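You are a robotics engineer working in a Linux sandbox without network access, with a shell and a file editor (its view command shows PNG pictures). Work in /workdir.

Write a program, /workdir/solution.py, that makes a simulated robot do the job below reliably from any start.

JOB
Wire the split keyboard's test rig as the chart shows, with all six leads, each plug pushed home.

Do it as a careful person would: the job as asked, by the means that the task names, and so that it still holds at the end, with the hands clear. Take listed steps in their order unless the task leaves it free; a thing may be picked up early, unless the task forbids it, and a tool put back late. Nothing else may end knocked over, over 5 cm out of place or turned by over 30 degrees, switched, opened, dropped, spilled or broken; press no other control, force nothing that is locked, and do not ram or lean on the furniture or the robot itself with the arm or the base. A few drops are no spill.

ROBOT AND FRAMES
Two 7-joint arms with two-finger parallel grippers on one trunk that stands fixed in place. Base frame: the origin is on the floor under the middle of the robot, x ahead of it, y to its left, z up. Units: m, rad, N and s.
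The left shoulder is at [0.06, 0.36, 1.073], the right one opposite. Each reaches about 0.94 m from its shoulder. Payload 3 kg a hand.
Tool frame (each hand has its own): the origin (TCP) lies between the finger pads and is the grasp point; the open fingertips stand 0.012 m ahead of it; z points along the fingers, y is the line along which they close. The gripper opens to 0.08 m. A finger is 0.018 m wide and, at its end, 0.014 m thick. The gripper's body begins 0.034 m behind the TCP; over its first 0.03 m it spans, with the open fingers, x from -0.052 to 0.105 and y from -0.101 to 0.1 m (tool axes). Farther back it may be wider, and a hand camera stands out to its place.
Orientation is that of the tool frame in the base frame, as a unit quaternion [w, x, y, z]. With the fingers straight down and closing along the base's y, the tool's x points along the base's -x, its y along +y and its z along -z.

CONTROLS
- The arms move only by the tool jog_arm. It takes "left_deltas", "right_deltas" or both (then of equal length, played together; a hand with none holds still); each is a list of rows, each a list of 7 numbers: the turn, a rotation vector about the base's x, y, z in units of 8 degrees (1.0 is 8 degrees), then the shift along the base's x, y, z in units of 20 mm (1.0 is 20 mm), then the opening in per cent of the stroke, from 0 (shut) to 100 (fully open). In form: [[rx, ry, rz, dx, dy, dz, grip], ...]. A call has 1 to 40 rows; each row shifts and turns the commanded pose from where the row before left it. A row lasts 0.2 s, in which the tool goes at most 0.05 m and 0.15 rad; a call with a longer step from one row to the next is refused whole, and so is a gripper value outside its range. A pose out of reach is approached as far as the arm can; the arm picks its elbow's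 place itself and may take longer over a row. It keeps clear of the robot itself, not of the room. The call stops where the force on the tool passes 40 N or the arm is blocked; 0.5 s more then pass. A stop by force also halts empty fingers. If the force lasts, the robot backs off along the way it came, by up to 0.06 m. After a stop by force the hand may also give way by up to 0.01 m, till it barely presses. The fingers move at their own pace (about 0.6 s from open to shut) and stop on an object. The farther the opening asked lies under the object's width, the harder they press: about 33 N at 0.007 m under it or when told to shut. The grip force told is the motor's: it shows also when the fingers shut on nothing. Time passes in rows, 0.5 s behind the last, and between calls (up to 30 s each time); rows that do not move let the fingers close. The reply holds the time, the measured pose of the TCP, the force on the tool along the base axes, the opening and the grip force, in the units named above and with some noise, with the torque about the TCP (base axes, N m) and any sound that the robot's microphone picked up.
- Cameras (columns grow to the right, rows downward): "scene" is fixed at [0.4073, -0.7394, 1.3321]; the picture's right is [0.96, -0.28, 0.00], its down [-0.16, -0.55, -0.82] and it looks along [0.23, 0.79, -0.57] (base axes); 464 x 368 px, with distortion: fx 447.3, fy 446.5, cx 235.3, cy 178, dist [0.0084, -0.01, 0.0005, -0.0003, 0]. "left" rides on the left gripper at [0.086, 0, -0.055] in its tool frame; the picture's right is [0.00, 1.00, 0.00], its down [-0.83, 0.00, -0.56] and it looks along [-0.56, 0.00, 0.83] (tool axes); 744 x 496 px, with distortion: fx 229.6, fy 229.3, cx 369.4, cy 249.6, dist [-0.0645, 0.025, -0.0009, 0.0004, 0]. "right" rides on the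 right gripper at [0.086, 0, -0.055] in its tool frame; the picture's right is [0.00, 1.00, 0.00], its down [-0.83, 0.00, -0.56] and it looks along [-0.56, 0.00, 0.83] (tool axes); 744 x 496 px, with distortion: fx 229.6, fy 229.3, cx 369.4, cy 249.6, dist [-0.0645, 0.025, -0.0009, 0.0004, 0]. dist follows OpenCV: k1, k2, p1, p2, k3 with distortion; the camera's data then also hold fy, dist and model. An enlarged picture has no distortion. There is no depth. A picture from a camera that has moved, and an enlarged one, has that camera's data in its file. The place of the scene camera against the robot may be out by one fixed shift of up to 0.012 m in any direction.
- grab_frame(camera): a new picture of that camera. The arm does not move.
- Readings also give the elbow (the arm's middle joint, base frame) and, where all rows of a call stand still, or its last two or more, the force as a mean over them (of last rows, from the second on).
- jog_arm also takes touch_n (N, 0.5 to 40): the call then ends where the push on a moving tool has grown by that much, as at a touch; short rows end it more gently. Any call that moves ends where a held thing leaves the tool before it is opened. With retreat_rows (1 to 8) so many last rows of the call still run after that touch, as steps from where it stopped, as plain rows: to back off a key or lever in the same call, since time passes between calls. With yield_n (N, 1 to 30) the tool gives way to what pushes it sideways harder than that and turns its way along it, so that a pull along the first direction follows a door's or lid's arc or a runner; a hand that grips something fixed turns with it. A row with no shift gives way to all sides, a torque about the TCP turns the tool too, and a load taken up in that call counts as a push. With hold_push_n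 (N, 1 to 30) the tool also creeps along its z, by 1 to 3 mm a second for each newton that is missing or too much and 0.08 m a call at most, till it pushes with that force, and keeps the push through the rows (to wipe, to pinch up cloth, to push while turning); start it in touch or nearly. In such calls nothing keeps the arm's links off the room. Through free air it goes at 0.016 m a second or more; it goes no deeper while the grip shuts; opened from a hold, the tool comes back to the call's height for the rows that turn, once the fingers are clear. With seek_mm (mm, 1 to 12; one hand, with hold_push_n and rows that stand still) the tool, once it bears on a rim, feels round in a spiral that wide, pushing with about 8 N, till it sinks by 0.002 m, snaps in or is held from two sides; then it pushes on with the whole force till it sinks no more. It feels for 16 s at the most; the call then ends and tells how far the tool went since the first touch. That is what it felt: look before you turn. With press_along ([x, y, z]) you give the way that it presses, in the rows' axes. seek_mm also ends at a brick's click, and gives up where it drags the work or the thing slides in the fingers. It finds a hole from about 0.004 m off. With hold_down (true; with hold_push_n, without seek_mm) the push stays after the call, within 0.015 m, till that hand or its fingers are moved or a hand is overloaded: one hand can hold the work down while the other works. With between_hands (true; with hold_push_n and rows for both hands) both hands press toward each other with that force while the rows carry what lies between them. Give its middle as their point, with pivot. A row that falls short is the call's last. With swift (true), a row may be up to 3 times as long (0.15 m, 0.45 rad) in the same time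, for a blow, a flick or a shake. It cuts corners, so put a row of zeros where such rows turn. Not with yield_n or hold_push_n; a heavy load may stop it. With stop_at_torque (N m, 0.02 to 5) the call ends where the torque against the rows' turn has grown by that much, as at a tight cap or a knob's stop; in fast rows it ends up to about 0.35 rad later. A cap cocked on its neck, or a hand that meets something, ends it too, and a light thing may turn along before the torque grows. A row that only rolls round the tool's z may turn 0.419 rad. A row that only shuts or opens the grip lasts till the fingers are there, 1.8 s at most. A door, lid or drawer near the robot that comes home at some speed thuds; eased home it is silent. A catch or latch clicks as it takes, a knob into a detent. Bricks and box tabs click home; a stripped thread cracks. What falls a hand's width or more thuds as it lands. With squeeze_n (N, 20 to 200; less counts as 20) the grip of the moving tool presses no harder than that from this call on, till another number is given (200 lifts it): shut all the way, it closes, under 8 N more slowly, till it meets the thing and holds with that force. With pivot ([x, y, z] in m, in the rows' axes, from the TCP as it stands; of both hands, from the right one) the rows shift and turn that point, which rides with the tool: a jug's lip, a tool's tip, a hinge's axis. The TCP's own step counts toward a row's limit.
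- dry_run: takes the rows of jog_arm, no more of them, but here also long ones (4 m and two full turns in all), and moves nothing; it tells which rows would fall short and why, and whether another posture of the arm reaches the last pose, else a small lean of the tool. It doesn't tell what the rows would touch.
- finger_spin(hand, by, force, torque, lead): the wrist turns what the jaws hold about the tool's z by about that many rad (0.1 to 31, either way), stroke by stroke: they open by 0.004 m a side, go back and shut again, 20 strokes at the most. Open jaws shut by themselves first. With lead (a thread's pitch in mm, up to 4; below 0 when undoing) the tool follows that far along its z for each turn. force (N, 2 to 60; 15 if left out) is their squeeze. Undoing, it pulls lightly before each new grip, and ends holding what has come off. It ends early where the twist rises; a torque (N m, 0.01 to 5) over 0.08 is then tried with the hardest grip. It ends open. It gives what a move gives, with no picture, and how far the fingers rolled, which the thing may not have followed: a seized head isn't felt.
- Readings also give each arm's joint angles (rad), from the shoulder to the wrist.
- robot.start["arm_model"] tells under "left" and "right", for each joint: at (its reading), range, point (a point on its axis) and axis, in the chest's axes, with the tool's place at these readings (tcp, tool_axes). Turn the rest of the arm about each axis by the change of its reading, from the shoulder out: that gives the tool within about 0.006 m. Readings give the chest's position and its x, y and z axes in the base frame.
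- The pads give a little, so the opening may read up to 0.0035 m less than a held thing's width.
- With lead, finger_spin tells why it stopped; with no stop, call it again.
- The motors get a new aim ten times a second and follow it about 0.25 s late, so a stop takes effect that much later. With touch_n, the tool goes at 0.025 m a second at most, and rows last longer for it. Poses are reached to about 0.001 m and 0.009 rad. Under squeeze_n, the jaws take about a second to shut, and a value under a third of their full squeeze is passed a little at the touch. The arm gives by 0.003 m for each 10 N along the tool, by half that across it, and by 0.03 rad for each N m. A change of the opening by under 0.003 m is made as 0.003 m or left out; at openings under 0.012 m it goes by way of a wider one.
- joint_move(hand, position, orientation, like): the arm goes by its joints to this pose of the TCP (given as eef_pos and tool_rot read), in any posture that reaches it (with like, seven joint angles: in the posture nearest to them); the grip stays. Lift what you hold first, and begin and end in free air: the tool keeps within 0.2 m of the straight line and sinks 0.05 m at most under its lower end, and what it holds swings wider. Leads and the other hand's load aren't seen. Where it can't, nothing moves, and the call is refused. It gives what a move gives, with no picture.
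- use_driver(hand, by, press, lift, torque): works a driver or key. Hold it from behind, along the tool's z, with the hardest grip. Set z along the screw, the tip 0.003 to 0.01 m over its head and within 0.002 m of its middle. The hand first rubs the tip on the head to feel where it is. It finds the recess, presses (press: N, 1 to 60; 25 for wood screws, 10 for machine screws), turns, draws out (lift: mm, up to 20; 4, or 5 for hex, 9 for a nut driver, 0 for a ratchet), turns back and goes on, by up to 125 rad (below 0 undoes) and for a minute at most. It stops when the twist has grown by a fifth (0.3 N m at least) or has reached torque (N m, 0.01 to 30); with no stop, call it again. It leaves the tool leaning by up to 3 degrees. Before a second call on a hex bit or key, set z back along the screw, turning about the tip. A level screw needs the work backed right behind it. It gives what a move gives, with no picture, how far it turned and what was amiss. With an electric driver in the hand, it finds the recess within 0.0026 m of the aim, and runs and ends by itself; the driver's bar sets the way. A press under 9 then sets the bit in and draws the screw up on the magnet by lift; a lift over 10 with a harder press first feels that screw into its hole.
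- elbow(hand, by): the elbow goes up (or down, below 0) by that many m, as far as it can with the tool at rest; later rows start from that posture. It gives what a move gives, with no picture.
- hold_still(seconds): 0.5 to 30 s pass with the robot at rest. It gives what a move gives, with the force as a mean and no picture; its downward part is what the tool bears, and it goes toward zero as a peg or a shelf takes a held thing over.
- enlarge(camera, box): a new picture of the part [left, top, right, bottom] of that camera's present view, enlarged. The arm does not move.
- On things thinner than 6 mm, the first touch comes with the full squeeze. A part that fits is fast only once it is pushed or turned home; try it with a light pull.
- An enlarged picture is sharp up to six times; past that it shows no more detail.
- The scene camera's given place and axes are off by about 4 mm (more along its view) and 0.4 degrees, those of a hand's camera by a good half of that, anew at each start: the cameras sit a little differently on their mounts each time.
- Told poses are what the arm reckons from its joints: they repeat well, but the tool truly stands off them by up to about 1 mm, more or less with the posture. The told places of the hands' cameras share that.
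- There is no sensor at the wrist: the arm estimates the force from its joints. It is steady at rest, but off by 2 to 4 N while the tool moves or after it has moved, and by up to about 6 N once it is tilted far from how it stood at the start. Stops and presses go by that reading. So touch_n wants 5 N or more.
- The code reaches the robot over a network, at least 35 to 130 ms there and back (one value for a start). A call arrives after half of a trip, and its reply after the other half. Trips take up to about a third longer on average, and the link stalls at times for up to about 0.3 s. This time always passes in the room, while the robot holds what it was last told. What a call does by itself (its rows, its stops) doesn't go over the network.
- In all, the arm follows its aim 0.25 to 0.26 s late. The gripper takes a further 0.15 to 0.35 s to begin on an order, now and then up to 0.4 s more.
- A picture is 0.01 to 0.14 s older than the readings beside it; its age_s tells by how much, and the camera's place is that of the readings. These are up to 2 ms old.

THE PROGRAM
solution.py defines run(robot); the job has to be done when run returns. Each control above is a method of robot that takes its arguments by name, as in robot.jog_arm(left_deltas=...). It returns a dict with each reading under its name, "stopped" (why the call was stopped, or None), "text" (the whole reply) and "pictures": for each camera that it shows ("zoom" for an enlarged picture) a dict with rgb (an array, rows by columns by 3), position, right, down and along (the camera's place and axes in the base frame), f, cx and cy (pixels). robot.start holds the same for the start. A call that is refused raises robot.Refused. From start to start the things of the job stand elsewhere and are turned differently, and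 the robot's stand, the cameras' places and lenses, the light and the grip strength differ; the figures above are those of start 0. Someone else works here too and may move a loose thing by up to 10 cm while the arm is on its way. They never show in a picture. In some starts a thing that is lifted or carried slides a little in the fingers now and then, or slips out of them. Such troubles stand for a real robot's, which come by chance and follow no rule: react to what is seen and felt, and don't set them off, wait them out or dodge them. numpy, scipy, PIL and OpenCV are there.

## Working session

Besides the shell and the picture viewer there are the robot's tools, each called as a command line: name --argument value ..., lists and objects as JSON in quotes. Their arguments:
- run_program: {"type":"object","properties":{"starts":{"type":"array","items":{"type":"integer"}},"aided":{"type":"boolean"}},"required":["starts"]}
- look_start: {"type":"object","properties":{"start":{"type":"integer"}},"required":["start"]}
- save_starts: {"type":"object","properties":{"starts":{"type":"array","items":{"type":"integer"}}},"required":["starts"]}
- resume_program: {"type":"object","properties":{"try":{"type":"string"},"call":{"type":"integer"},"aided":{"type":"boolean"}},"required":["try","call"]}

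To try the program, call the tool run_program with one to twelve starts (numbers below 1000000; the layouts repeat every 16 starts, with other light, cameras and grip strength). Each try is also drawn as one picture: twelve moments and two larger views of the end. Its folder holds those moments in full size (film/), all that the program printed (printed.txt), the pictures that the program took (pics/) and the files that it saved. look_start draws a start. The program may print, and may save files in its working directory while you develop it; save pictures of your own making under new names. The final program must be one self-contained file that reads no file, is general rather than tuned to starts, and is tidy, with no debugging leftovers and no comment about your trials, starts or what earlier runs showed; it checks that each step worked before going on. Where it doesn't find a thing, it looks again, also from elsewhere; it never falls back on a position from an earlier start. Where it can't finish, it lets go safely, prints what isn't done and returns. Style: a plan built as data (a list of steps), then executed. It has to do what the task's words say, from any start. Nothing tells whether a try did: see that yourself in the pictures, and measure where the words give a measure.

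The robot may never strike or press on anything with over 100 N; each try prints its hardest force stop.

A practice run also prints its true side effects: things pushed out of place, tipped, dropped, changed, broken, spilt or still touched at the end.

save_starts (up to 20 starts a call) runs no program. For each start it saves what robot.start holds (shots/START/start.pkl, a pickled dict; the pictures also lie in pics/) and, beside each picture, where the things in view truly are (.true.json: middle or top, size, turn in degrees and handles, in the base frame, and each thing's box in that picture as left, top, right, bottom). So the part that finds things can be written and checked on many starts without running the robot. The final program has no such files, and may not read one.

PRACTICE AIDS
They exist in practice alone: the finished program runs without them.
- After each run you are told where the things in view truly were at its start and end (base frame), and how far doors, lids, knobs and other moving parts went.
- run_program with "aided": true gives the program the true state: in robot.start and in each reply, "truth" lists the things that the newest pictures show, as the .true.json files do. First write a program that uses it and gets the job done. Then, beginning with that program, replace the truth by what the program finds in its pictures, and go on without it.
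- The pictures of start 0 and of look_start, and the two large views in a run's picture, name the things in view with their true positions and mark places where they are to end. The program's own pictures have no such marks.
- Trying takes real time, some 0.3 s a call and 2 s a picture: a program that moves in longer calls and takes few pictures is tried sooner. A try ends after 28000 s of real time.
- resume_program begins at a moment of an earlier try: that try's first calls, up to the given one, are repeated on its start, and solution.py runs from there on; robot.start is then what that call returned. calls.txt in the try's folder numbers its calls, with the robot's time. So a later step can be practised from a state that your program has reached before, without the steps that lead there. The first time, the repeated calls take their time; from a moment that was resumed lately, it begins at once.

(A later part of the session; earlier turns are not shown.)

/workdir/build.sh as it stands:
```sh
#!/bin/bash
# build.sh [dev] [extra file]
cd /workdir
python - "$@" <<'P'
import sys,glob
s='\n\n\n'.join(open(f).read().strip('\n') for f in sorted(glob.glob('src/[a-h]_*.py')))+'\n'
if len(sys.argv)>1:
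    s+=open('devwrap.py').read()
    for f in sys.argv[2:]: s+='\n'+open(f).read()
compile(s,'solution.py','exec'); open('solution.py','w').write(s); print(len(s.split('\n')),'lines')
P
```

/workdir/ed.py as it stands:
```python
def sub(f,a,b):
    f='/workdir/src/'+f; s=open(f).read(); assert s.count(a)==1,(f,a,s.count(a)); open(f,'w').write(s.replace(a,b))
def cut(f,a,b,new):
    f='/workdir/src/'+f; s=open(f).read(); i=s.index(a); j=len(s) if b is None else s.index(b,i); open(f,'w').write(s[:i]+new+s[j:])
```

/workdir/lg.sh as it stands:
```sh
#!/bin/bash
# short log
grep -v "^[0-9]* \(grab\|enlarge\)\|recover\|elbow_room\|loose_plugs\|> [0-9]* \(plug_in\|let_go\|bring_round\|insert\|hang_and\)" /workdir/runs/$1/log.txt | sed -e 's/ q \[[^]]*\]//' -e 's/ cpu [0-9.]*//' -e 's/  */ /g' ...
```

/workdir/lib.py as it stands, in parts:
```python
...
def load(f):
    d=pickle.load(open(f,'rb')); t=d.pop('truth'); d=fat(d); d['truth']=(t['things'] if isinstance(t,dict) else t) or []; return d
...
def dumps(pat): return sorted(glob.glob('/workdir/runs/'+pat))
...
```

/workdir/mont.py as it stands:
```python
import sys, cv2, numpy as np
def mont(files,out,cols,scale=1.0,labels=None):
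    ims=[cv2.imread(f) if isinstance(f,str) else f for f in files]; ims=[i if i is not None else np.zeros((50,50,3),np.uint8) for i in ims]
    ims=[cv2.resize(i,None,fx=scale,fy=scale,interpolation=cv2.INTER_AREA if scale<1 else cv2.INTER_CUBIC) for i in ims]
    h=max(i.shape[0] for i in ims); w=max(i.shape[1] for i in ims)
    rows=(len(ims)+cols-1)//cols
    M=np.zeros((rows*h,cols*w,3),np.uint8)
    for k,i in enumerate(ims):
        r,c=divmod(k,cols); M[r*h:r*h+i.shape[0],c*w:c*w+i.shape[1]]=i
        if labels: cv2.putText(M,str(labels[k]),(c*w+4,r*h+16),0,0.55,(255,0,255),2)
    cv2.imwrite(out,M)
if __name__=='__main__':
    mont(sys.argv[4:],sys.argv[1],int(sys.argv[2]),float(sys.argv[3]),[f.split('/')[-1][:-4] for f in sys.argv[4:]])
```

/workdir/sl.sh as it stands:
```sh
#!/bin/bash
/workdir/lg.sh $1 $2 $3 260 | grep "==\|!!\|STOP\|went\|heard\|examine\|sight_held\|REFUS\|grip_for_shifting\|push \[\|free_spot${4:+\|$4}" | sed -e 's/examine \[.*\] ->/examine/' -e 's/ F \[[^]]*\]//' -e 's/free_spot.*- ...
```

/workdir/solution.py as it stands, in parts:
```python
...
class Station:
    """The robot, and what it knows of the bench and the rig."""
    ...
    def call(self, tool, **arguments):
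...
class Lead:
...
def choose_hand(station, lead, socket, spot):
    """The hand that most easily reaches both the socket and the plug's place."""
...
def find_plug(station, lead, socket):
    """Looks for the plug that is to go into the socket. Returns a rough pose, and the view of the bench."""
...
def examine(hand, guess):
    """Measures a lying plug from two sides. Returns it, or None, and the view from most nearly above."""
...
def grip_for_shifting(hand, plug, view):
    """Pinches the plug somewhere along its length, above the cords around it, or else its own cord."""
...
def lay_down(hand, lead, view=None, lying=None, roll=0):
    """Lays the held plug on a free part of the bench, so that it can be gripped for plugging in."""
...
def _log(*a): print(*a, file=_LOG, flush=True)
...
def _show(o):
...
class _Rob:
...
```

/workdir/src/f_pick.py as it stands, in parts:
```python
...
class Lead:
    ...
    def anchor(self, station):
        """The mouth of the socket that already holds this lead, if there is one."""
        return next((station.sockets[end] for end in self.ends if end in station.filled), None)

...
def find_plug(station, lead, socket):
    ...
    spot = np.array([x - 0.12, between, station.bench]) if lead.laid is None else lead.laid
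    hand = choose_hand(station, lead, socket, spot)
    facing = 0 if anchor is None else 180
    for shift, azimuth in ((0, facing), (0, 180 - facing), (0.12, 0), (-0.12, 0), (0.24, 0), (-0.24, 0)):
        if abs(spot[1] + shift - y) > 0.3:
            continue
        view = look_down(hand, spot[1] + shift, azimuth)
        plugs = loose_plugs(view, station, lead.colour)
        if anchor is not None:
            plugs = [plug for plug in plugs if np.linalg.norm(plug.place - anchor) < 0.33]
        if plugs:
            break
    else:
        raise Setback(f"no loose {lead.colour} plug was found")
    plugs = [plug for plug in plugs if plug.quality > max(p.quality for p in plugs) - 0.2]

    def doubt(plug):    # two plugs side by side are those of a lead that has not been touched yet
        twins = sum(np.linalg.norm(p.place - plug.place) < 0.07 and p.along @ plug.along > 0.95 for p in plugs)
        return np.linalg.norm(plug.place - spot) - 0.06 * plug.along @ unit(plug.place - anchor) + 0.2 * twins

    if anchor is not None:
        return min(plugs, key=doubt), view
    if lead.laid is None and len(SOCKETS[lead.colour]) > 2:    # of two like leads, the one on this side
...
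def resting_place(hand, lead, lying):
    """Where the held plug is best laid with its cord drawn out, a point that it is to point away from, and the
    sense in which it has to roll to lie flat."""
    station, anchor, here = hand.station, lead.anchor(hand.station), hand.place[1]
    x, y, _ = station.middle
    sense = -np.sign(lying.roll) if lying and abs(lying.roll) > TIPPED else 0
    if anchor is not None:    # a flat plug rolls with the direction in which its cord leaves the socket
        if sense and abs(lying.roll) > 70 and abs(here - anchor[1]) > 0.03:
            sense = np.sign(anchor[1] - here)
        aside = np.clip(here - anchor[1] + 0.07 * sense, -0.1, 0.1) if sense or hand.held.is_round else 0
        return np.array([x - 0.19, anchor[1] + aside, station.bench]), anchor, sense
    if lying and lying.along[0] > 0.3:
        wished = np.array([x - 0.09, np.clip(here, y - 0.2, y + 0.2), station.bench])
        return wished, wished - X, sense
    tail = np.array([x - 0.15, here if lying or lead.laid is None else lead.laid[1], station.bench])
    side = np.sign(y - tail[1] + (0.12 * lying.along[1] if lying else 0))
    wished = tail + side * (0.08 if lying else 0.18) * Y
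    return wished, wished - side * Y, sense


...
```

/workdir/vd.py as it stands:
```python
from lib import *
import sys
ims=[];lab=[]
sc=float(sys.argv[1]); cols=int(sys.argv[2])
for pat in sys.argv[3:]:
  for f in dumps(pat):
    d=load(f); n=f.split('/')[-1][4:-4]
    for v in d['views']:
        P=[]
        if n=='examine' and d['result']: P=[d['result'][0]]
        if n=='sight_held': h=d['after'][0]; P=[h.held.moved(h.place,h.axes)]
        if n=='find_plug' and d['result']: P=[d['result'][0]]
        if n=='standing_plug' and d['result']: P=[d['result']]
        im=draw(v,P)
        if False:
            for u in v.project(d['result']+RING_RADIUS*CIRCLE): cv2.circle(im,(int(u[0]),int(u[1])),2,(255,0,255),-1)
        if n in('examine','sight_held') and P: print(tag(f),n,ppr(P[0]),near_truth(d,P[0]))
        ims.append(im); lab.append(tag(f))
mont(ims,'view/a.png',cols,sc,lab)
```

```bash
cd /workdir && ./sl.sh 018_start50 124 300 "resting_place\|take_aim" | sed -e 's/resting_place.*->/rest/' -e 's/take_aim.*->/aim/' | cut -c1-130; ./lg.sh 018_start57 108 117 170;  ./lg.sh 018_start57 339 343 170
```

```text
== 124 red tester POWER R]
 > 135 examine [<red [ 0.6261 -0.0619 0.7467] az-4 p0.0 r-0 q0.76>
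 > 139 shift True
 > 139 rest [
 > 139 spot [ 0.7067 -0.1199 0.7405]
 > 154 examine [<red [ 0.7054 -0.1218 0.7474] az-31 p5.3 r0 q0.83>
 > 158 shift True
 > 158 rest [
 > 158 spot [ 0.7187 -0.1393 0.7405]
 > 173 examine [<red [ 0.7199 -0.1377 0.7466] az-22 p1.0 r0 q0.83>
 > 180 spot [ 0.5817 -0.09 0.7405]
 > 186 ([-0.357 -0.4313 10.7804] ang 62.6 q0.82)
 > 187 aim [[ 0.8267 -0.0346 0.8058] M]
189 t334 r 3 [0.8271, -0.0357, 0.8052] gap 0.011 STOP: sank went: [0.0001, -0.0017, -0.0046]
 > 193 ([ 0.3392 -0.2937 9.5423] ang 68.0 q0.78)
 > 194 aim [[ 0.8298 -0.0348 0.8045] M]
196 t349 r 3 [0.831, -0.0342, 0.807] gap 0.011 STOP: sank went: [0.0015, 0.0009, -0.0023]
 > 200 ([ 0.3734 -0.3811 8.8109] ang 74.4 q0.71)
 !! take_aim the plug sits too crooked for its socket
 > 201 take_aim [right held([ 0.3734 -0.3811 8.8109] ang 74.4 q0.71) red tester POWER R
 !! insert the plug sits too crooked for its socket
 > 201 rest [[0.6437 0.09 0.7385] [ 0.6437 -0.91 0.7385
 > 205 spot [0.6467 0.107 0.7405]
== 211 red tester POWER R]
 > 224 examine [<red [0.6507 0.1139 0.7458] az139 p0.3 r0 q0.82>
 !! hang_and_lay the left arm fell short: None
 > 230 rest [[ 0.6437 -0.073 0.7385] [0.6437 0.927 0.7385] 
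 !! lay_down the left arm fell short: None
233 t408 l 1 [0.6234, -0.0527, 0.9289] gap 0.0207 heard: thud
== 234 red tester POWER R]
 > 245 examine [<red [ 0.6061 -0.1269 0.7467] az-161 p0.5 r0 q0.81>
 > 249 shift True
 > 249 rest 
 > 249 spot [ 0.6842 -0.0536 0.7405]
253 t449 r 9 [0.6844, -0.0539, 0.7639] gap 0.0108 STOP: touch T7
 > 264 examine [<red [ 0.6795 -0.0378 0.756 ] az88 p37.8 r0 q0.56>
 > 268 shift True
 > 268 rest 
 > 268 spot [0.6437 0.108 0.7405]
272 t479 r 9 [0.6446, 0.0898, 0.7631] gap 0.0016 STOP: touch T7
 > 287 examine [<red [0.659 0.1093 0.7464] az117 p1.0 r0 q0.80>
 !! close_on the left arm has no clear way
 !! grip_for_plugging the left arm has no clear way
== 287 red right POWER]
 > 297 examine [<red [0.6591 0.1095 0.7471] az118 p1.2 r0 q0.80>
109 t198 jog_a l 2 [0.5958, 0.2665, 0.8362] z [-0.06 0.12 -0.99] gap 0.0799 F [1.1, -0.7, -1.1] 
 > 111 examine [left <red [0.6224 0.2127 0.7463] az120 p0.0 r0 q0.99>] -> [<red [0.6213 0.2133 0.7448] az125 p1.1 r0 q0.80> .]
112 t202 jog_a l 2 [0.6258, 0.2083, 0.8137] z [-0.14 0.2 -0.97] gap 0.0302 F [4.7, -0.1, 0.4] 
113 t203 jog_a l 3 [0.6254, 0.208, 0.7722] z [-0.14 0.2 -0.97] gap 0.0302 F [1.8, 1.3, -1.5] 
114 t206 jog_a l 10 [0.625, 0.2084, 0.7541] z [-0.13 0.2 -0.97] gap 0.0302 F [3.1, 1.3, 1.3] T7
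115 t207 jog_a l 1 [0.625, 0.2083, 0.7541] z [-0.14 0.2 -0.97] gap 0.0108 F [4.0, 1.0, 1.4] STOP: the force on the tool passed its limit at 40 N (the readings are from af
 > 115 close_on [left held([-3.7983 0. 10.5139] ang 74.9 q0.00) <red [0.6213 0.2133 0.7448] az125 p1.1 r0 q0.80> [0.625 0.2079 0.7536] M 0.0300 [0.0092 0.0126]] -> True
 > 115 grip_for_plugging [left held([-3.7983 0. 10.5139] ang 74.9 q0.00) red left POWER <red [0.6213 0.2133 0.7448] az125 p1.1 r0 q0.80> 0.0275] -> True
116 t209 jog_a l 8 [0.6701, 0.2076, 0.8802] z [-0.14 0.2 -0.97] gap 0.0 F [2.8, 0.4, -0.7] 
 !! bring_round the plug slipped out of the fingers
 !! plug_in the plug slipped out of the fingers
117 t210 jog_a l 1 [0.67, 0.2075, 0.8802] z [-0.14 0.2 -0.97] gap 0.0209 F [2.9, 0.4, -0.8] 
 > 339 examine [left <yellow [0.6944 0.3634 0.7458] az40 p0.0 r0 q0.90>] -> [<yellow [0.6936 0.362 0.7445] az38 p-3.6 r0 q0.77> .]
340 t575 jog_a l 2 [0.6875, 0.3566, 0.8139] z [ 0.29 0.22 -0.93] gap 0.0292 F [2.6, 1.9, -1.5] 
341 t576 jog_a l 3 [0.6874, 0.3568, 0.7725] z [ 0.29 0.23 -0.93] gap 0.0292 F [4.4, -1.8, 0.3] 
342 t579 jog_a l 10 [0.6869, 0.3567, 0.7548] z [ 0.29 0.23 -0.93] gap 0.0292 F [3.1, -1.4, -0.7] STOP stopped in row 10 (left hand): the force on the tool passed its limi
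343 t580 jog_a l 1 [0.687, 0.3567, 0.7549] z [ 0.29 0.23 -0.93] gap 0.0097 F [3.5, -1.6, -1.0] 
 > 343 close_on [left held([-3.9798 0. 12.7321] ang 71.9 q0.00) <yellow [0.6936 0.362 0.7445] az38 p-3.6 r0 q0.77> [0.6871 0.357 0.7543] M 0.0290 [0.0082 0.0116]] -> True
 > 343 grip_for_plugging [left held([-3.9798 0. 12.7321] ang 71.9 q0.00) yellow tester SCAN L <yellow [0.6936 0.362 0.7445] az38 p-3.6 r0 q0.77> 0.0275] -> True
```

```bash
cd /workdir && ls runs/018_start55/dump | sed -n '20,40p' | tr '\n' ' '; python vd.py 0.85 2 'runs/018_start55/dump/2[4-8]*find_plug*' 'runs/018_start55/dump/30*find_plug*'; python t26.py 018_start50 | head -8; ./lg.sh 018_start50 222 233 150; grep -n "^ *\(28[5-9]\|22[89]\|230\) " runs/018_start50/log.txt | sed -e 's/.*gap//' | cut -c1-200
```

```text
201_find_plug.pkl 207_examine.pkl 214_free_spot.pkl 220_sight_held.pkl 221_sight_box.pkl 244_find_plug.pkl 250_examine.pkl 254_free_spot.pkl 263_find_plug.pkl 269_examine.pkl 273_free_spot.pkl 282_find_plug.pkl 288_examine.pkl 292_free_spot.pkl 301_find_plug.pkl 307_examine.pkl 311_free_spot.pkl 320_find_plug.pkl 326_examine.pkl 330_free_spot.pkl 339_find_plug.pkl runs/018_start50
61 tester POWER L l held err [ 1.1 -0.1  0.3] tilt 0 ahead 10.2 25.4,15.6,5.2
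102 left POWER     l held err [ 1.3 -0.1  3.1] tilt 1 ahead 7.6 84.0,12.9,5.8
186 tester POWER R r held err [ 0.9 -0.5  3.3] tilt 1 ahead 9.4 27.1,64.3,5.2 31.0,65.8,7.0
193 tester POWER R r held err [ 0.4 -0.3  4.0] tilt 6 ahead 8.6 31.0,65.8,7.0
200 tester POWER R r held err [1.4 0.1 3.8] tilt 13 ahead 7.9 
310 right POWER    r held err [ 0.8 -0.3  1.1] tilt 2 ahead 9.4 83.5,72.8,5.3
393 tester USB     r held err [ 1.8 -0.9 -0.3] tilt 2 ahead 10.7 81.7,88.5,3.3
222 t391 jog_a l 2 [0.6087, 0.1561, 0.8343] z [-0.11 0.09 -0.99] gap 0.08 F [-1.3, -0.6, -1.6] 
 > 224 examine [left <red [0.6517 0.1133 0.7445] az140 p0.0 r0 q1.00>] -> [<red [0.6507 0.1139 0.7458] az139 p0.3 r0 q0.82> .]
225 t395 jog_a l 3 [0.6572, 0.1087, 0.8136] z [-0.35 0.31 -0.88] gap 0.0297 F [-1.3, -0.5, -0.5] 
226 t396 jog_a l 3 [0.6565, 0.1076, 0.771] z [-0.35 0.31 -0.89] gap 0.0297 F [0.1, -0.2, -0.6] 
227 t399 jog_a l 10 [0.6573, 0.1082, 0.7544] z [-0.35 0.31 -0.89] gap 0.0297 F [-1.7, -0.5, 2.0] T7
228 t400 jog_a l 1 [0.6573, 0.1079, 0.7544] z [-0.35 0.31 -0.89] gap 0.0108 F [-1.7, -1.2, 1.9] 
 > 228 close_on [left held([-3.9143 -0. 11.827 ] ang 62.0 q0.00) <red [0.6507 0.1139 0.7458] az139 p0.3 r0 q0.82> [0.657 0.1083 0.7533] M 0.0300 [0.00
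 > 228 grip_for_plugging [left held([-3.9143 -0. 11.827 ] ang 62.0 q0.00) red tester POWER R <red [0.6507 0.1139 0.7458] az139 p0.3 r0 q0.82> 0.0275] 
229 t404 jog_a l 22 [0.6184, -0.0467, 0.9703] z [-0.35 0.31 -0.89] gap 0.0108 F [0.0, -1.3, -1.0] 
230 t404 jog_a l 23 [0.618, -0.0491, 0.9746] z [-0.34 0.3 -0.89] gap 0.0108 F [0.6, -0.2, -1.0] 
 !! hang_and_lay the left arm fell short: None
 !! plug_in the left arm fell short: None
 > 230 resting_place [left held([-3.9143 -0. 11.827 ] ang 62.0 q0.00) red None] -> [[ 0.6437 -0.073 0.7385] [0.6437 0.927 0.7385] 0]
231 t406 jog_a l 8 [0.6218, -0.0511, 0.948] z [-0.34 0.3 -0.89] gap 0.0108 F [-0.7, -0.5, -0.6] 
232 t407 jog_a l 11 [0.6234, -0.0528, 0.9288] z [-0.34 0.3 -0.89] gap 0.0108 F [-1.0, -1.2, -0.6] 
 !! lay_down the left arm fell short: None
 > 232 lay_down [left held([-3.9143 -0. 11.827 ] ang 62.0 q0.00) red] -> None
233 t408 jog_a l 1 [0.6234, -0.0527, 0.9289] z [-0.34 0.3 -0.89] gap 0.0207 F [-0.9, -1.3, -0.4] heard: thud
 0.0108 F [-1.7, -1.2, 1.9] q [ 0.37  1.04  0.1   1.22 -0.22  1.35 -3.33]  
 0.0108 F [0.0, -1.3, -1.0] q [ 0.64  1.1   0.    0.56 -0.04  1.97 -3.23]  
 0.0108 F [0.6, -0.2, -1.0] q [ 0.65  1.15  0.    0.44 -0.04  2.02 -3.23]  
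 0.08 F [-1.9, -0.2, -0.6] q [ 1.23  0.9  -0.98  1.87  0.78  0.99  1.98]  
384:287 enlarge [295, 26, 442, 192]
 0.08 F [0.0, -1.5, -1.3] q [-0.46 -0.47 -0.28  2.9   0.92  0.88 -2.17]  
 0.0796 F [-0.3, -1.1, 0.1] q [ 0.7   0.89 -0.06  1.11  0.16  1.29  0.6 ]  Traceback (most recent call last):
  File "/workdir/vd.py", line 19, in <module>
    mont(ims,'view/a.png',cols,sc,lab)
    ~~~~^^^^^^^^^^^^^^^^^^^^^^^^^^^^^^
  File "/workdir/mont.py", line 5, in mont
    h=max(i.shape[0] for i in ims); w=max(i.shape[1] for i in ims)
ValueError: max() iterable argument is empty
```

```bash
cd /workdir && cat vd.py; python vd.py 0.85 2 '018_start55/dump/2[4-8]*find_plug*' '018_start55/dump/30*find_plug*'
```

```text
from lib import *
import sys
ims=[];lab=[]
sc=float(sys.argv[1]); cols=int(sys.argv[2])
for pat in sys.argv[3:]:
  for f in dumps(pat):
    d=load(f); n=f.split('/')[-1][4:-4]
    for v in d['views']:
        P=[]
        if n=='examine' and d['result']: P=[d['result'][0]]
        if n=='sight_held': h=d['after'][0]; P=[h.held.moved(h.place,h.axes)]
        if n=='find_plug' and d['result']: P=[d['result'][0]]
        if n=='standing_plug' and d['result']: P=[d['result']]
        im=draw(v,P)
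        if False:
            for u in v.project(d['result']+RING_RADIUS*CIRCLE): cv2.circle(im,(int(u[0]),int(u[1])),2,(255,0,255),-1)
        if n in('examine','sight_held') and P: print(tag(f),n,ppr(P[0]),near_truth(d,P[0]))
        ims.append(im); lab.append(tag(f))
mont(ims,'view/a.png',cols,sc,lab)
```

View /workdir/view/a.png

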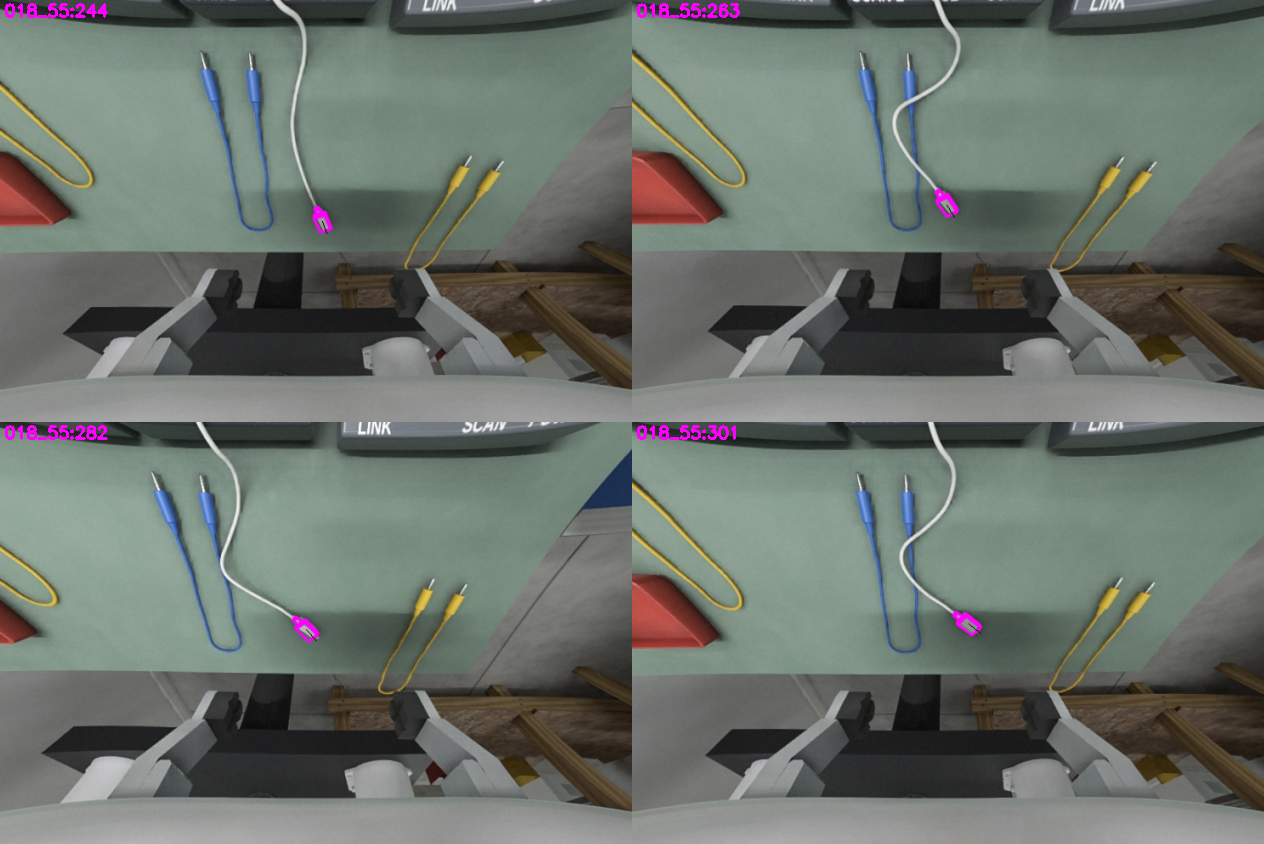

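save_starts --starts '[50,55,57]'

```text
shots/50: start.pkl, pics/000_scene.true.json, pics/000_right.true.json, pics/000_left.true.json
shots/55: start.pkl, pics/000_scene.true.json, pics/000_right.true.json, pics/000_left.true.json
shots/57: start.pkl, pics/000_scene.true.json, pics/000_right.true.json, pics/000_left.true.json
```

```bash
cd /workdir && cat > mkres.py <<'P'
# mkres.py RUN DUMPNAME script.py : solution.py that restores the station from a dump and runs script's trial(station)
import sys,pickle,base64,zlib,subprocess,numpy as np
R,dump,script=sys.argv[1:4]
st=pickle.load(open('shots/%s/start.pkl'%R.split('start')[1],'rb'))
for p in st['pictures'].values(): p['rgb']=np.zeros_like(p['rgb'])
d=pickle.load(open('runs/%s/dump/%s.pkl'%(R,dump),'rb'))
S=d['after'][0][1]
state=dict(start=st,sockets=S['sockets'],filled=S['filled'],top=S['top'],hands={k:(v[1]['mount'],v[1]['mat']) for k,v in S['hands'].items()})
blob=base64.b64encode(zlib.compress(pickle.dumps(state))).decode()
open('res_tmp.py','w').write(open(script).read()+'''
def run(robot):
    import base64, zlib
    S=_pk.loads(zlib.decompress(base64.b64decode(%r)))
    rob=_Rob(robot); rob.start=S['start']
    station=Station(rob); station.sockets,station.filled,station.top=S['sockets'],S['filled'],S['top']
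    station.call('hold_still',seconds=0.5)
    for k,h in station.hands.items(): h.mount,h.mat=S['hands'][k]; h.opening=h.gap
    try: trial(station)
    except Exception: _log(_tb.format_exc()); raise
'''%blob)
subprocess.run(['./build.sh','dev','res_tmp.py'])
P
cat > tr1.py <<'P'
def trial(station):
    lead=Lead('white',('tester USB','left USB')); a=station.sockets['tester USB']; lead.laid=np.array([0.52,-0.145,0.74])
    global resting_place, free_spot
    for dx,dy in ((-0.25,0),(-0.19,0.15),(-0.24,0),(-0.20,-0.13),(-0.24,0),(-0.13,0.21),(-0.19,0),(None,None)):
        guess,bv=find_plug(station,lead,'left USB'); hand=choose_hand(station,lead,'left USB',guess.place)
        plug,view=examine(hand,guess)
        print('plug',plug and _show(plug), (plug.place-a).round(3))
        if dx is None: break
        w=np.array([a[0]+dx,a[1]+dy,station.bench])
        resting_place=lambda *k:(w,a,0); free_spot=lambda *k:w
        print('to',dx,dy)
        if grip_for_shifting(hand,plug,view): lay_down(hand,lead,bv,plug,0)
P
ls shots; python mkres.py 018_start55 244_find_plug tr1.py
```

```text
0
1
10
11
12
13
14
15
2
3
4
5
50
55
57
6
7
8
9
1525 lines
```

resume_program --try "018_start55" --call 244 --aided true

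```text
start 55: the program ran to its end; ended at 615 s after 147 calls; force stops 0; side effects: none; picture: runs/020_start55/film.png
truly, at the start (base frame, m): yellow scan lead middle [0.643, 0.176, 0.743]; yellow plug middle [0.745, 0.214, 0.745], turned -81.0 degrees; yellow plug middle [0.752, 0.172, 0.745], turned -81.0 degrees; red power lead middle [0.546, 0.005, 0.743]; red plug middle [0.642, 0.048, 0.746], turned -72.0 degrees; red plug middle [0.653, 0.011, 0.746], turned -84.0 degrees; blue link lead middle [0.569, -0.054, 0.743]; blue plug middle [0.677, -0.035, 0.745], turned -88.0 degrees; blue plug middle [0.675, -0.076, 0.745], turned -92.0 degrees; white usb lead middle [0.537, -0.126, 0.742]; white plug middle [0.644, -0.118, 0.744], turned -98.0 degrees; white plug middle [0.638, -0.16, 0.744], turned -98.0 degrees; red power lead middle [0.52, -0.21, 0.743]; red plug middle [0.625, -0.195, 0.746], turned -93.0 degrees; red plug middle [0.623, -0.236, 0.746], turned -93.0 degrees; yellow scan lead middle [0.474, -0.317, 0.742]
truly, at the end (base frame, m): yellow scan lead middle [0.643, 0.176, 0.743]; yellow plug middle [0.745, 0.214, 0.745], turned -81.0 degrees; yellow plug middle [0.752, 0.172, 0.745], turned -81.0 degrees; red power lead middle [0.809, 0.017, 0.816]; red plug middle [0.783, -0.086, 0.794], turned 113.0 degrees; red plug middle [0.741, 0.111, 0.794], turned -33.0 degrees; blue link lead middle [0.569, -0.054, 0.743]; blue plug middle [0.677, -0.035, 0.745], turned -88.0 degrees; blue plug middle [0.675, -0.076, 0.746], turned -92.0 degrees; white usb lead middle [0.687, -0.132, 0.769]; white plug middle [0.741, -0.111, 0.794], turned 91.0 degrees; white plug middle [0.542, -0.11, 0.744], turned -111.0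 degrees; red power lead middle [0.803, -0.239, 0.812]; red plug middle [0.736, -0.336, 0.794], turned 180.0 degrees; red plug middle [0.783, -0.134, 0.793], turned 97.0 degrees; yellow scan lead middle [0.474, -0.317, 0.742]
plug <white [ 0.5181 -0.1454  0.7496] az-157 p0.5 r92 q0.83> [-0.223 -0.035 -0.03 ]
to -0.25 0
plug <white [ 0.49   -0.1074  0.7504] az-170 p-0.1 r-66 q0.82> [-0.251  0.003 -0.03 ]
to -0.19 0.15
plug <white [0.5439 0.0388 0.7494] az124 p0.3 r-92 q0.79> [-0.197  0.15  -0.031]
to -0.24 0
plug <white [ 0.4954 -0.0974  0.7458] az-165 p0.6 r-4 q0.84> [-0.245  0.013 -0.034]
to -0.2 -0.13
plug <white [ 0.54   -0.2411  0.7457] az-144 p0.9 r4 q0.76> [-0.201 -0.13  -0.034]
to -0.24 0
plug <white [ 0.5022 -0.1113  0.7462] az179 p0.3 r-3 q0.83> [-0.239 -0.    -0.034]
to -0.13 0.21
plug <white [0.6109 0.0979 0.7433] az120 p0.7 r-4 q0.71> [-0.13   0.209 -0.037]
to -0.19 0
plug <white [ 0.5412 -0.1103  0.746 ] az159 p0.5 r-4 q0.82> [-0.2    0.    -0.034]
```

```bash
cd /workdir && python - <<'P'
from ed import *
sub('f_pick.py','''    if anchor is not None:    # a flat plug rolls with the direction in which its cord leaves the socket
        if sense and abs(lying.roll) > 70 and abs(here - anchor[1]) > 0.03:
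            sense = np.sign(anchor[1] - here)
        aside = np.clip(here - anchor[1] + 0.07 * sense, -0.1, 0.1) if sense or hand.held.is_round else 0
        return np.array([x - 0.19, anchor[1] + aside, station.bench]), anchor, sense
''','''    if anchor is not None:
        aside = np.clip(here - anchor[1], -0.1, 0.1)
        if sense:    # a wide swing of the cord about its socket rolls the plug
            sense = -np.sign(aside) if abs(aside) > 0.06 else sense
            aside = 0.14 * sense
        return np.array([x - 0.205, anchor[1] + aside, station.bench]), anchor, sense
''')
P
cat > tr1.py <<'P'
def trial(station):
    lead=Lead('white',('tester USB','left USB')); a=station.sockets['tester USB']; lead.laid=np.array([0.52,-0.145,0.74])
    for k in range(7):
        guess,bv=find_plug(station,lead,'left USB'); hand=choose_hand(station,lead,'left USB',guess.place)
        plug,view=examine(hand,guess)
        print('plug',plug and _show(plug), (plug.place-a).round(3))
        if abs(plug.roll)<38: break
        if grip_for_shifting(hand,plug,view): lay_down(hand,lead,bv,plug,ROLL)
P
(echo "ROLL=0"; cat tr1.py) > tr2.py; python mkres.py 018_start55 244_find_plug tr2.py
```

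```text
1523 lines
```

resume_program --try "018_start55" --call 263

```text
start 55: the program ran to its end; ended at 492 s after 48 calls; force stops 0; side effects: none; picture: runs/021_start55/film.png
truly, at the start (base frame, m): yellow scan lead middle [0.643, 0.176, 0.743]; yellow plug middle [0.745, 0.214, 0.745], turned -81.0 degrees; yellow plug middle [0.752, 0.172, 0.745], turned -81.0 degrees; red power lead middle [0.546, 0.005, 0.743]; red plug middle [0.642, 0.048, 0.746], turned -72.0 degrees; red plug middle [0.653, 0.011, 0.746], turned -84.0 degrees; blue link lead middle [0.569, -0.054, 0.743]; blue plug middle [0.677, -0.035, 0.745], turned -88.0 degrees; blue plug middle [0.675, -0.076, 0.745], turned -92.0 degrees; white usb lead middle [0.537, -0.126, 0.742]; white plug middle [0.644, -0.118, 0.744], turned -98.0 degrees; white plug middle [0.638, -0.16, 0.744], turned -98.0 degrees; red power lead middle [0.52, -0.21, 0.743]; red plug middle [0.625, -0.195, 0.746], turned -93.0 degrees; red plug middle [0.623, -0.236, 0.746], turned -93.0 degrees; yellow scan lead middle [0.474, -0.317, 0.742]
truly, at the end (base frame, m): yellow scan lead middle [0.643, 0.176, 0.743]; yellow plug middle [0.745, 0.214, 0.745], turned -81.0 degrees; yellow plug middle [0.752, 0.172, 0.745], turned -81.0 degrees; red power lead middle [0.809, 0.017, 0.816]; red plug middle [0.783, -0.086, 0.794], turned 113.0 degrees; red plug middle [0.741, 0.111, 0.794], turned -33.0 degrees; blue link lead middle [0.569, -0.054, 0.743]; blue plug middle [0.677, -0.035, 0.746], turned -88.0 degrees; blue plug middle [0.675, -0.078, 0.746], turned -92.0 degrees; white usb lead middle [0.679, -0.052, 0.771]; white plug middle [0.741, -0.111, 0.794], turned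 91.0 degrees; white plug middle [0.543, 0.042, 0.744], turned -106.0 degrees; red power lead middle [0.803, -0.239, 0.812]; red plug middle [0.736, -0.336, 0.794], turned 180.0 degrees; red plug middle [0.783, -0.134, 0.793], turned 97.0 degrees; yellow scan lead middle [0.474, -0.317, 0.742]
plug <white [ 0.5466 -0.1113  0.7507] az-148 p7.6 r-91 q0.83> [-0.194 -0.001 -0.029]
plug <white [ 0.5375 -0.2489  0.7491] az-135 p1.1 r-88 q0.81> [-0.203 -0.138 -0.031]
plug <white [0.5416 0.0422 0.7457] az164 p0.5 r-3 q0.81> [-0.199  0.153 -0.034]
```

resume_program --try "018_start55" --call 244

```text
start 55: the program ran to its end; ended at 469 s after 48 calls; force stops 0; side effects: none; picture: runs/022_start55/film.png
truly, at the start (base frame, m): yellow scan lead middle [0.643, 0.176, 0.743]; yellow plug middle [0.745, 0.214, 0.745], turned -81.0 degrees; yellow plug middle [0.752, 0.172, 0.745], turned -81.0 degrees; red power lead middle [0.546, 0.005, 0.743]; red plug middle [0.642, 0.048, 0.746], turned -72.0 degrees; red plug middle [0.653, 0.011, 0.746], turned -84.0 degrees; blue link lead middle [0.569, -0.054, 0.743]; blue plug middle [0.677, -0.035, 0.745], turned -88.0 degrees; blue plug middle [0.675, -0.076, 0.745], turned -92.0 degrees; white usb lead middle [0.537, -0.126, 0.742]; white plug middle [0.644, -0.118, 0.744], turned -98.0 degrees; white plug middle [0.638, -0.16, 0.744], turned -98.0 degrees; red power lead middle [0.52, -0.21, 0.743]; red plug middle [0.625, -0.195, 0.746], turned -93.0 degrees; red plug middle [0.623, -0.236, 0.746], turned -93.0 degrees; yellow scan lead middle [0.474, -0.317, 0.742]
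truly, at the end (base frame, m): yellow scan lead middle [0.643, 0.176, 0.743]; yellow plug middle [0.745, 0.214, 0.745], turned -81.0 degrees; yellow plug middle [0.752, 0.172, 0.745], turned -81.0 degrees; red power lead middle [0.808, 0.017, 0.816]; red plug middle [0.783, -0.086, 0.794], turned 113.0 degrees; red plug middle [0.741, 0.111, 0.794], turned -33.0 degrees; blue link lead middle [0.569, -0.054, 0.743]; blue plug middle [0.677, -0.035, 0.745], turned -88.0 degrees; blue plug middle [0.675, -0.077, 0.746], turned -92.0 degrees; white usb lead middle [0.667, -0.144, 0.768]; white plug middle [0.741, -0.111, 0.794], turned 91.0 degrees; white plug middle [0.524, -0.24, 0.744], turned -39.0 degrees; red power lead middle [0.803, -0.239, 0.812]; red plug middle [0.736, -0.336, 0.794], turned 180.0 degrees; red plug middle [0.783, -0.134, 0.793], turned 97.0 degrees; yellow scan lead middle [0.474, -0.317, 0.742]
plug <white [ 0.5181 -0.1455  0.7493] az-156 p0.9 r-88 q0.84> [-0.223 -0.035 -0.031]
plug <white [0.5288 0.0334 0.7489] az152 p0.3 r88 q0.85> [-0.212  0.144 -0.031]
plug <white [ 0.5241 -0.2417  0.7454] az-129 p0.2 r4 q0.72> [-0.217 -0.131 -0.035]
```

```bash
cd /workdir && python - <<'P'
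import glob,re,numpy as np
rows=[]
for f in sorted(glob.glob('runs/01[0-8]_*/log.txt')):
    L=open(f).read().split('\n')
    for i,l in enumerate(L):
        if ' feel_for_hole ' in l:
            s=L[i-1]; m=re.search(r'jog_a \w 3 (\[.*?\]) z',s)
            if not m: continue
            p=np.array(eval(m[1])); t=np.array([float(x) for x in re.findall(r'\[ ?([-\d. e]+)\] \d\]',l)[0].split()])
            w=re.search(r'first touch: (\[.*?\])',s); w=np.array(eval(w[1]))*1000 if w else None
            col=next((re.search(r'\[\. (\w+)',x)[1] for x in L[i::-1] if x.startswith('==') and 'plug_in' in x),'?')
            nxt=next((('OK' if '-> True' in x else 'push-') if ('push' in x or ' seat ' in x) else 'again' for x in L[i+1:] if re.search(r'> \d+ (push_home|seat|feel_for_hole|insert) ',x)),'?')
            rows.append((round((t[2]-p[2])*1000,1),f.split('/')[1],l.split()[1],col,'STOP' in s,((p-t)[:2]*1000).round(1),w,nxt,re.sub(r'.*STOP (.{0,60}).*',r'\1',s)[-30:] if 'STOP' in s and 'sank' not in s else ''))
rows.sort(key=lambda r:r[0])
print(len(rows))
for r in rows:
    if r[0]<2.8 or not r[4]: print(*r)
for c in ('red','white','yellow','blue'):
    d=[r[0] for r in rows if r[3]==c]; print(c,np.percentile(d,[5,25,50,75,95]))
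P
```

```text
Traceback (most recent call last):
  File "<stdin>", line 9, in <module>
IndexError: list index out of range
```

```bash
cd /workdir && cat > sk.py <<'P'
import glob,re,sys,numpy as np
rows=[]
for f in sorted(sum((glob.glob('runs/%s/log.txt'%a) for a in sys.argv[1:]),[])):
    L=open(f).read().split('\n')
    for i,l in enumerate(L):
        if ' feel_for_hole ' in l:
            s=L[i-1]; m=re.search(r'jog_a \w 3 (\[.*?\]) z',s); t=re.findall(r'\[ ?([-\d. e]+)\] \d\]',l)
            if not m or not t: continue
            p=np.array(eval(m[1])); t=np.array([float(x) for x in t[0].split()])
            w=re.search(r'first touch: (\[.*?\])',s); w=np.array(eval(w[1]))*1000 if w else None
            col=next((re.search(r'\[\. (\w+)',x)[1] for x in L[i::-1] if x.startswith('==') and 'plug_in' in x),'?')
            nxt=next((('OK' if '-> True' in x else 'push-') if ('push' in x or ' seat ' in x) else 'again' for x in L[i+1:] if re.search(r'> \d+ (push_home|seat|feel_for_hole|insert) ',x)),'?')
            rows.append((round((t[2]-p[2])*1000,1),f.split('/')[1],l.split()[1],col,'STOP' in s,((p-t)[:2]*1000).round(1),w,nxt,re.sub(r'.*STOP (.{0,60}).*',r'\1',s)[-30:] if 'STOP' in s and 'sank' not in s else ''))
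rows.sort(key=lambda r:r[0])
print(len(rows))
for r in rows:
    if r[0]<2.8 or not r[4]: print(*r)
for c in ('red','white','yellow','blue'):
    d=[r[0] for r in rows if r[3]==c]; print(c,np.percentile(d,[5,25,50,75,95]))
P
python sk.py '01[0-8]_*'
```

```text
233
-2.5 018_start50 196 red True [1.2 0.6] [ 1.5  0.9 -2.3] again 
0.6 018_start50 189 red True [ 0.4 -1.1] [ 0.1 -1.7 -4.6] again 
0.8 013_start50 184 red True [-1.  -1.6] [-1.6 -1.6 -5. ] again 
1.0 014_start50 205 red True [-1.7 -0.8] [-1.7 -1.3 -4.7] again 
1.3 014_start50 72 red True [ 0.1 -0.8] [ 0.5 -1.2 -4.3] again 
1.4 013_start50 191 red True [0.2 0.3] [ 0.1  0.1 -4.6] push- 
1.7 018_start50 105 red True [-2.   0.9] [-2.   0.8 -4. ] OK 
2.0 013_start50 133 red True [ 0.5 -2.6] [ 0.2 -2.2 -4.9] OK 
2.0 013_start50 239 red True [-1. -1.] [-1.3 -1.3 -4.4] OK 
2.1 016_start50 213 red True [ 0.  -0.5] [-0.4 -0.9 -5.1] OK 
2.2 014_start50 630 white True [-1.1 -1.3] [-0.9 -1.8 -3.1] again 
2.4 013_start50 340 red True [-0.2  2.2] [-0.3  1.6 -5.1] push- 
2.4 013_start50 458 white True [-0.7 -2.1] [-1.8 -1.5 -6. ] OK 
2.5 013_start43 204 white True [-0.8  0.5] [-0.3 -0.2 -3.6] OK 
2.5 018_start50 314 red True [-1.5  0.5] [-1.8  0.2 -4.6] OK 
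2.6 016_start50 93 red True [-3.1 -1.1] [-3.1  0.4 -3.2] OK 
2.6 016_start50 873 blue True [ 0.2 -1.2] [ 0.2 -0.9 -7.2] OK 
2.6 016_start58 128 red True [1.5 1.2] [ 1.3  0.6 -3.2] OK 
3.6 014_start52 213 white False [-0.6  1.6] [-0.8  3.5 -2.5] again 
4.0 014_start50 64 red False [-2.1 -0.7] [-2.7 -1.3 -6.4] again 
4.8 018_start56 60 red False [-1.7 -0.7] [-1.4 -0.7 -4.1] again 
5.1 016_start56 88 red False [-3.8 -1.3] [-4.7 -0.9 -5.7] OK 
5.8 018_start57 64 red False [-0.9  0.4] [-0.8  0.3 -4.3] OK 
5.9 013_start33 64 red False [-0.2 -1.3] [ 0.2 -0.5 -4.8] OK 
5.9 014_start52 68 red False [ 0.7 -0.3] [ 0.4 -0.2 -4.6] again 
6.7 014_start52 101 red False [-0.1  0.7] [-0.2 -0.3 -4.3] again 
6.9 013_start43 122 red False [-2.5  0.8] [-2.4  0.9 -4.1] OK 
7.3 016_start54 65 red False [ 0.8 -0.4] [ 0.3  0.1 -5.6] OK 
7.7 016_start53 194 white False [-1.  0.] [-1.9 -0.4 -2.7] OK 
8.1 016_start57 208 white False [-3.8  0.1] [-4.2 -0.2 -4.1] push- 
12.3 018_start57 544 blue False [2.7 0.7] [ 2.6  0.4 -7.7] OK 
red [1.35 3.3  4.5  5.4  6.8 ]
white [2.485 3.925 5.4   6.775 7.76 ]
yellow [ 5.51  7.3   8.65  9.7  10.69]
blue [ 5.62   7.175  9.2    9.925 11.405]
```

```bash
cd /workdir && grep "feel_for_hole" runs/018_start55/log.txt | cut -c1-20 | tr '\n' ' '; cat > x3.py <<'P'
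import numpy as np
np.set_printoptions(precision=1, suppress=True, linewidth=200)
def run(robot):
    r=robot.hold_still(seconds=0.5); H='left' if r['left_finger_gap']<0.03 else 'right'; p0=np.array(r[H+'_eef_pos']); o=r
    def to(c):
        nonlocal o
        for _ in range(2):
            d=(p0+np.array(c)/1000-o[H+'_eef_pos'])/0.02; o=robot.jog_arm(**{H+'_deltas':[[0,0,0,*(d/3),0]]*3})
    for c in ((0,9),(8,0),(-8,0),(5,-6),(0,0)):
        m=(np.array(o[H+'_eef_pos'])-p0)*1000
        to((m[0],m[1],3)); to((*c,3)); to((*c,0))
        t=o['time_s']; o=robot.jog_arm(hold_push_n=10, seek_mm=3, press_along=[0,0,-1],**{H+'_deltas':[[0]*7]*3})
        print(c,(np.array(o[H+'_eef_pos'])-p0)*1000,'t %.0f'%(o['time_s']-t),'F',o[H+'_wrist_force'],o['stopped'] and o['stopped'][25:100],[l[-30:] for l in o['text'].split('\n') if 'first touch' in l])
P
cp x3.py solution.py
```

```text
  > 59 feel_for_hole   > 107 feel_for_hol   > 151 feel_for_hol   > 190 feel_for_hol   > 223 feel_for_hol   > 591 feel_for_hol   > 629 feel_for_hol   > 674 feel_for_hol   > 713 feel_for_hol   > 755 feel_for_hol   > 797 feel_for_hol 
```

resume_program --try "018_start55" --call 58

```text
start 55: the program ran to its end; ended at 216 s after 36 calls; force stops 0; side effects: rig power lead a is still touched; picture: runs/023_start55/film.png
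truly, at the start (base frame, m): yellow scan lead middle [0.643, 0.176, 0.743]; yellow plug middle [0.745, 0.214, 0.745], turned -81.0 degrees; yellow plug middle [0.752, 0.172, 0.745], turned -81.0 degrees; red power lead middle [0.546, 0.005, 0.743]; red plug middle [0.642, 0.048, 0.746], turned -72.0 degrees; red plug middle [0.653, 0.011, 0.746], turned -84.0 degrees; blue link lead middle [0.569, -0.054, 0.743]; blue plug middle [0.677, -0.035, 0.745], turned -88.0 degrees; blue plug middle [0.675, -0.076, 0.745], turned -92.0 degrees; white usb lead middle [0.537, -0.126, 0.742]; white plug middle [0.644, -0.118, 0.744], turned -98.0 degrees; white plug middle [0.638, -0.16, 0.744], turned -98.0 degrees; red power lead middle [0.52, -0.21, 0.743]; red plug middle [0.625, -0.195, 0.746], turned -93.0 degrees; red plug middle [0.623, -0.236, 0.746], turned -93.0 degrees; yellow scan lead middle [0.474, -0.317, 0.742]
truly, at the end (base frame, m): yellow scan lead middle [0.643, 0.176, 0.743]; yellow plug middle [0.745, 0.214, 0.745], turned -81.0 degrees; yellow plug middle [0.752, 0.172, 0.745], turned -81.0 degrees; red power lead middle [0.712, -0.026, 0.77]; red plug middle [0.784, -0.085, 0.798], turned 102.0 degrees; red plug middle [0.551, 0.047, 0.746], turned -109.0 degrees; blue link lead middle [0.569, -0.054, 0.743]; blue plug middle [0.677, -0.035, 0.745], turned -88.0 degrees; blue plug middle [0.675, -0.076, 0.745], turned -92.0 degrees; white usb lead middle [0.537, -0.126, 0.742]; white plug middle [0.644, -0.118, 0.744], turned -98.0 degrees; white plug middle [0.638, -0.16, 0.744], turned -98.0 degrees; red power lead middle [0.52, -0.21, 0.743]; red plug middle [0.625, -0.195, 0.746], turned -93.0 degrees; red plug middle [0.623, -0.236,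 0.746], turned -93.0 degrees; yellow scan lead middle [0.474, -0.317, 0.742]
(0, 9) [-2.9  7.3 -2.6] t 17 F [2.5, -1.1, 5.8] None ['h: [-0.0029, -0.0019, -0.0002]']
(8, 0) [ 7.  -3.6 -2.6] t 17 F [3.9, -1.9, 5.0] None ['h: [-0.0006, -0.0033, -0.0002]']
(-8, 0) [-11.6  -0.7  -3. ] t 17 F [1.3, -3.8, 5.0] None ['h: [-0.0033, -0.0004, -0.0003]']
(5, -6) [ 0.5 -0.6 -8.4] t 17 F [-1.4, 7.8, 6.4] None ['ch: [-0.0049, 0.0061, -0.0051]']
(0, 0) [ 1.6  0.8 -7.9] t 8 F [-0.5, 0.5, -2.8] and): it sank and bears again, or is held from two sides; the commanded pos ['ouch: [0.0007, 0.001, -0.0025]']
```

```bash
cd /workdir && sed -n 1,40p lib.py | cut -c1-170; ls runs/018_start55/dump/*insp* runs/018_start50/dump/*insp*; python vd.py 0.62 4 '018_start55/dump/*inspect*' '018_start57/dump/*inspect*'
```

```text
import glob
exec(''.join(open(f).read() for f in sorted(glob.glob('/workdir/src/[a-h]_*.py'))))
import pickle, time, json
from mont import mont
np.set_printoptions(precision=4,suppress=True,linewidth=170)
def q2R(q): return Rotation.from_quat([q[1],q[2],q[3],q[0]]).as_matrix()
SURV=(16,17,18,19,20,22,24,25,28,29,30,31)
def survey(s):
    L=pickle.load(open(f'/workdir/runs/006_start{s}/survey.pkl','rb'))
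    V=[View(l['pic'],l['h'],q2R(l['rot'])) for l in L]
    c=np.array(L[1]['pos'])
    for k in (0,6):
        m=mat_colour(V[k+1],c+[-0.06,-0.15,0],c+[0.1,0.15,0],0.74)
        for v in V[k:k+6]: v.mat=m
    T={}
    for l in L:
        tr=l['truth']; tr=tr['things'] if isinstance(tr,dict) else tr
        for t in tr:
            if 'plug' in t['name']: T[tuple(t['centre'])]=t
    return V,list(T.values())
def draw(v,plugs,im=None):
    im=v.rgb[:,:,::-1].copy() if im is None else im
    for p in plugs:
        P,N=outline(v,p)
        for u in v.project(P): cv2.circle(im,(int(u[0]*8),int(u[1]*8)),8,(255,0,255),-1,cv2.LINE_AA,3)
        a,b=v.project([p.place,p.tip]); cv2.line(im,tuple(a.astype(int).tolist()),tuple(b.astype(int).tolist()),(0,0,0),1)
    return im
def ppr(p):
    e=Rotation.from_matrix(p.axes).as_euler('ZYX',degrees=True)
    return '%s (%.4f %.4f %.4f) az %.0f pitch %.1f roll %.0f q %.2f'%(p.colour,*p.place,*e,p.quality)
def fat(o):
    if isinstance(o,tuple) and len(o)==2 and o[0]=='View': v=View.__new__(View); v.hidden=[]; v.__dict__.update(o[1]); v.maps={}; return v
    if isinstance(o,tuple) and len(o)==2 and o[0]=='Plug': return Plug(**o[1])
    if isinstance(o,tuple) and len(o)==2 and o[0] in('Hand','Station'):
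        class H: pass
        h=H(); h.__dict__.update({k:fat(v) for k,v in o[1].items()})
        if o[0]=='Hand':
            h.place=np.array(h.readings[h.name+'_eef_pos']); h.axes=q2R(h.readings[h.name+'_tool_rot']); h.gap=h.readings[h.name+'_finger_gap']
        return h
    if isinstance(o,(list,tuple)): return [fat(x) for x in o]
runs/018_start50/dump/744_inspect.pkl
runs/018_start55/dump/825_inspect.pkl
```

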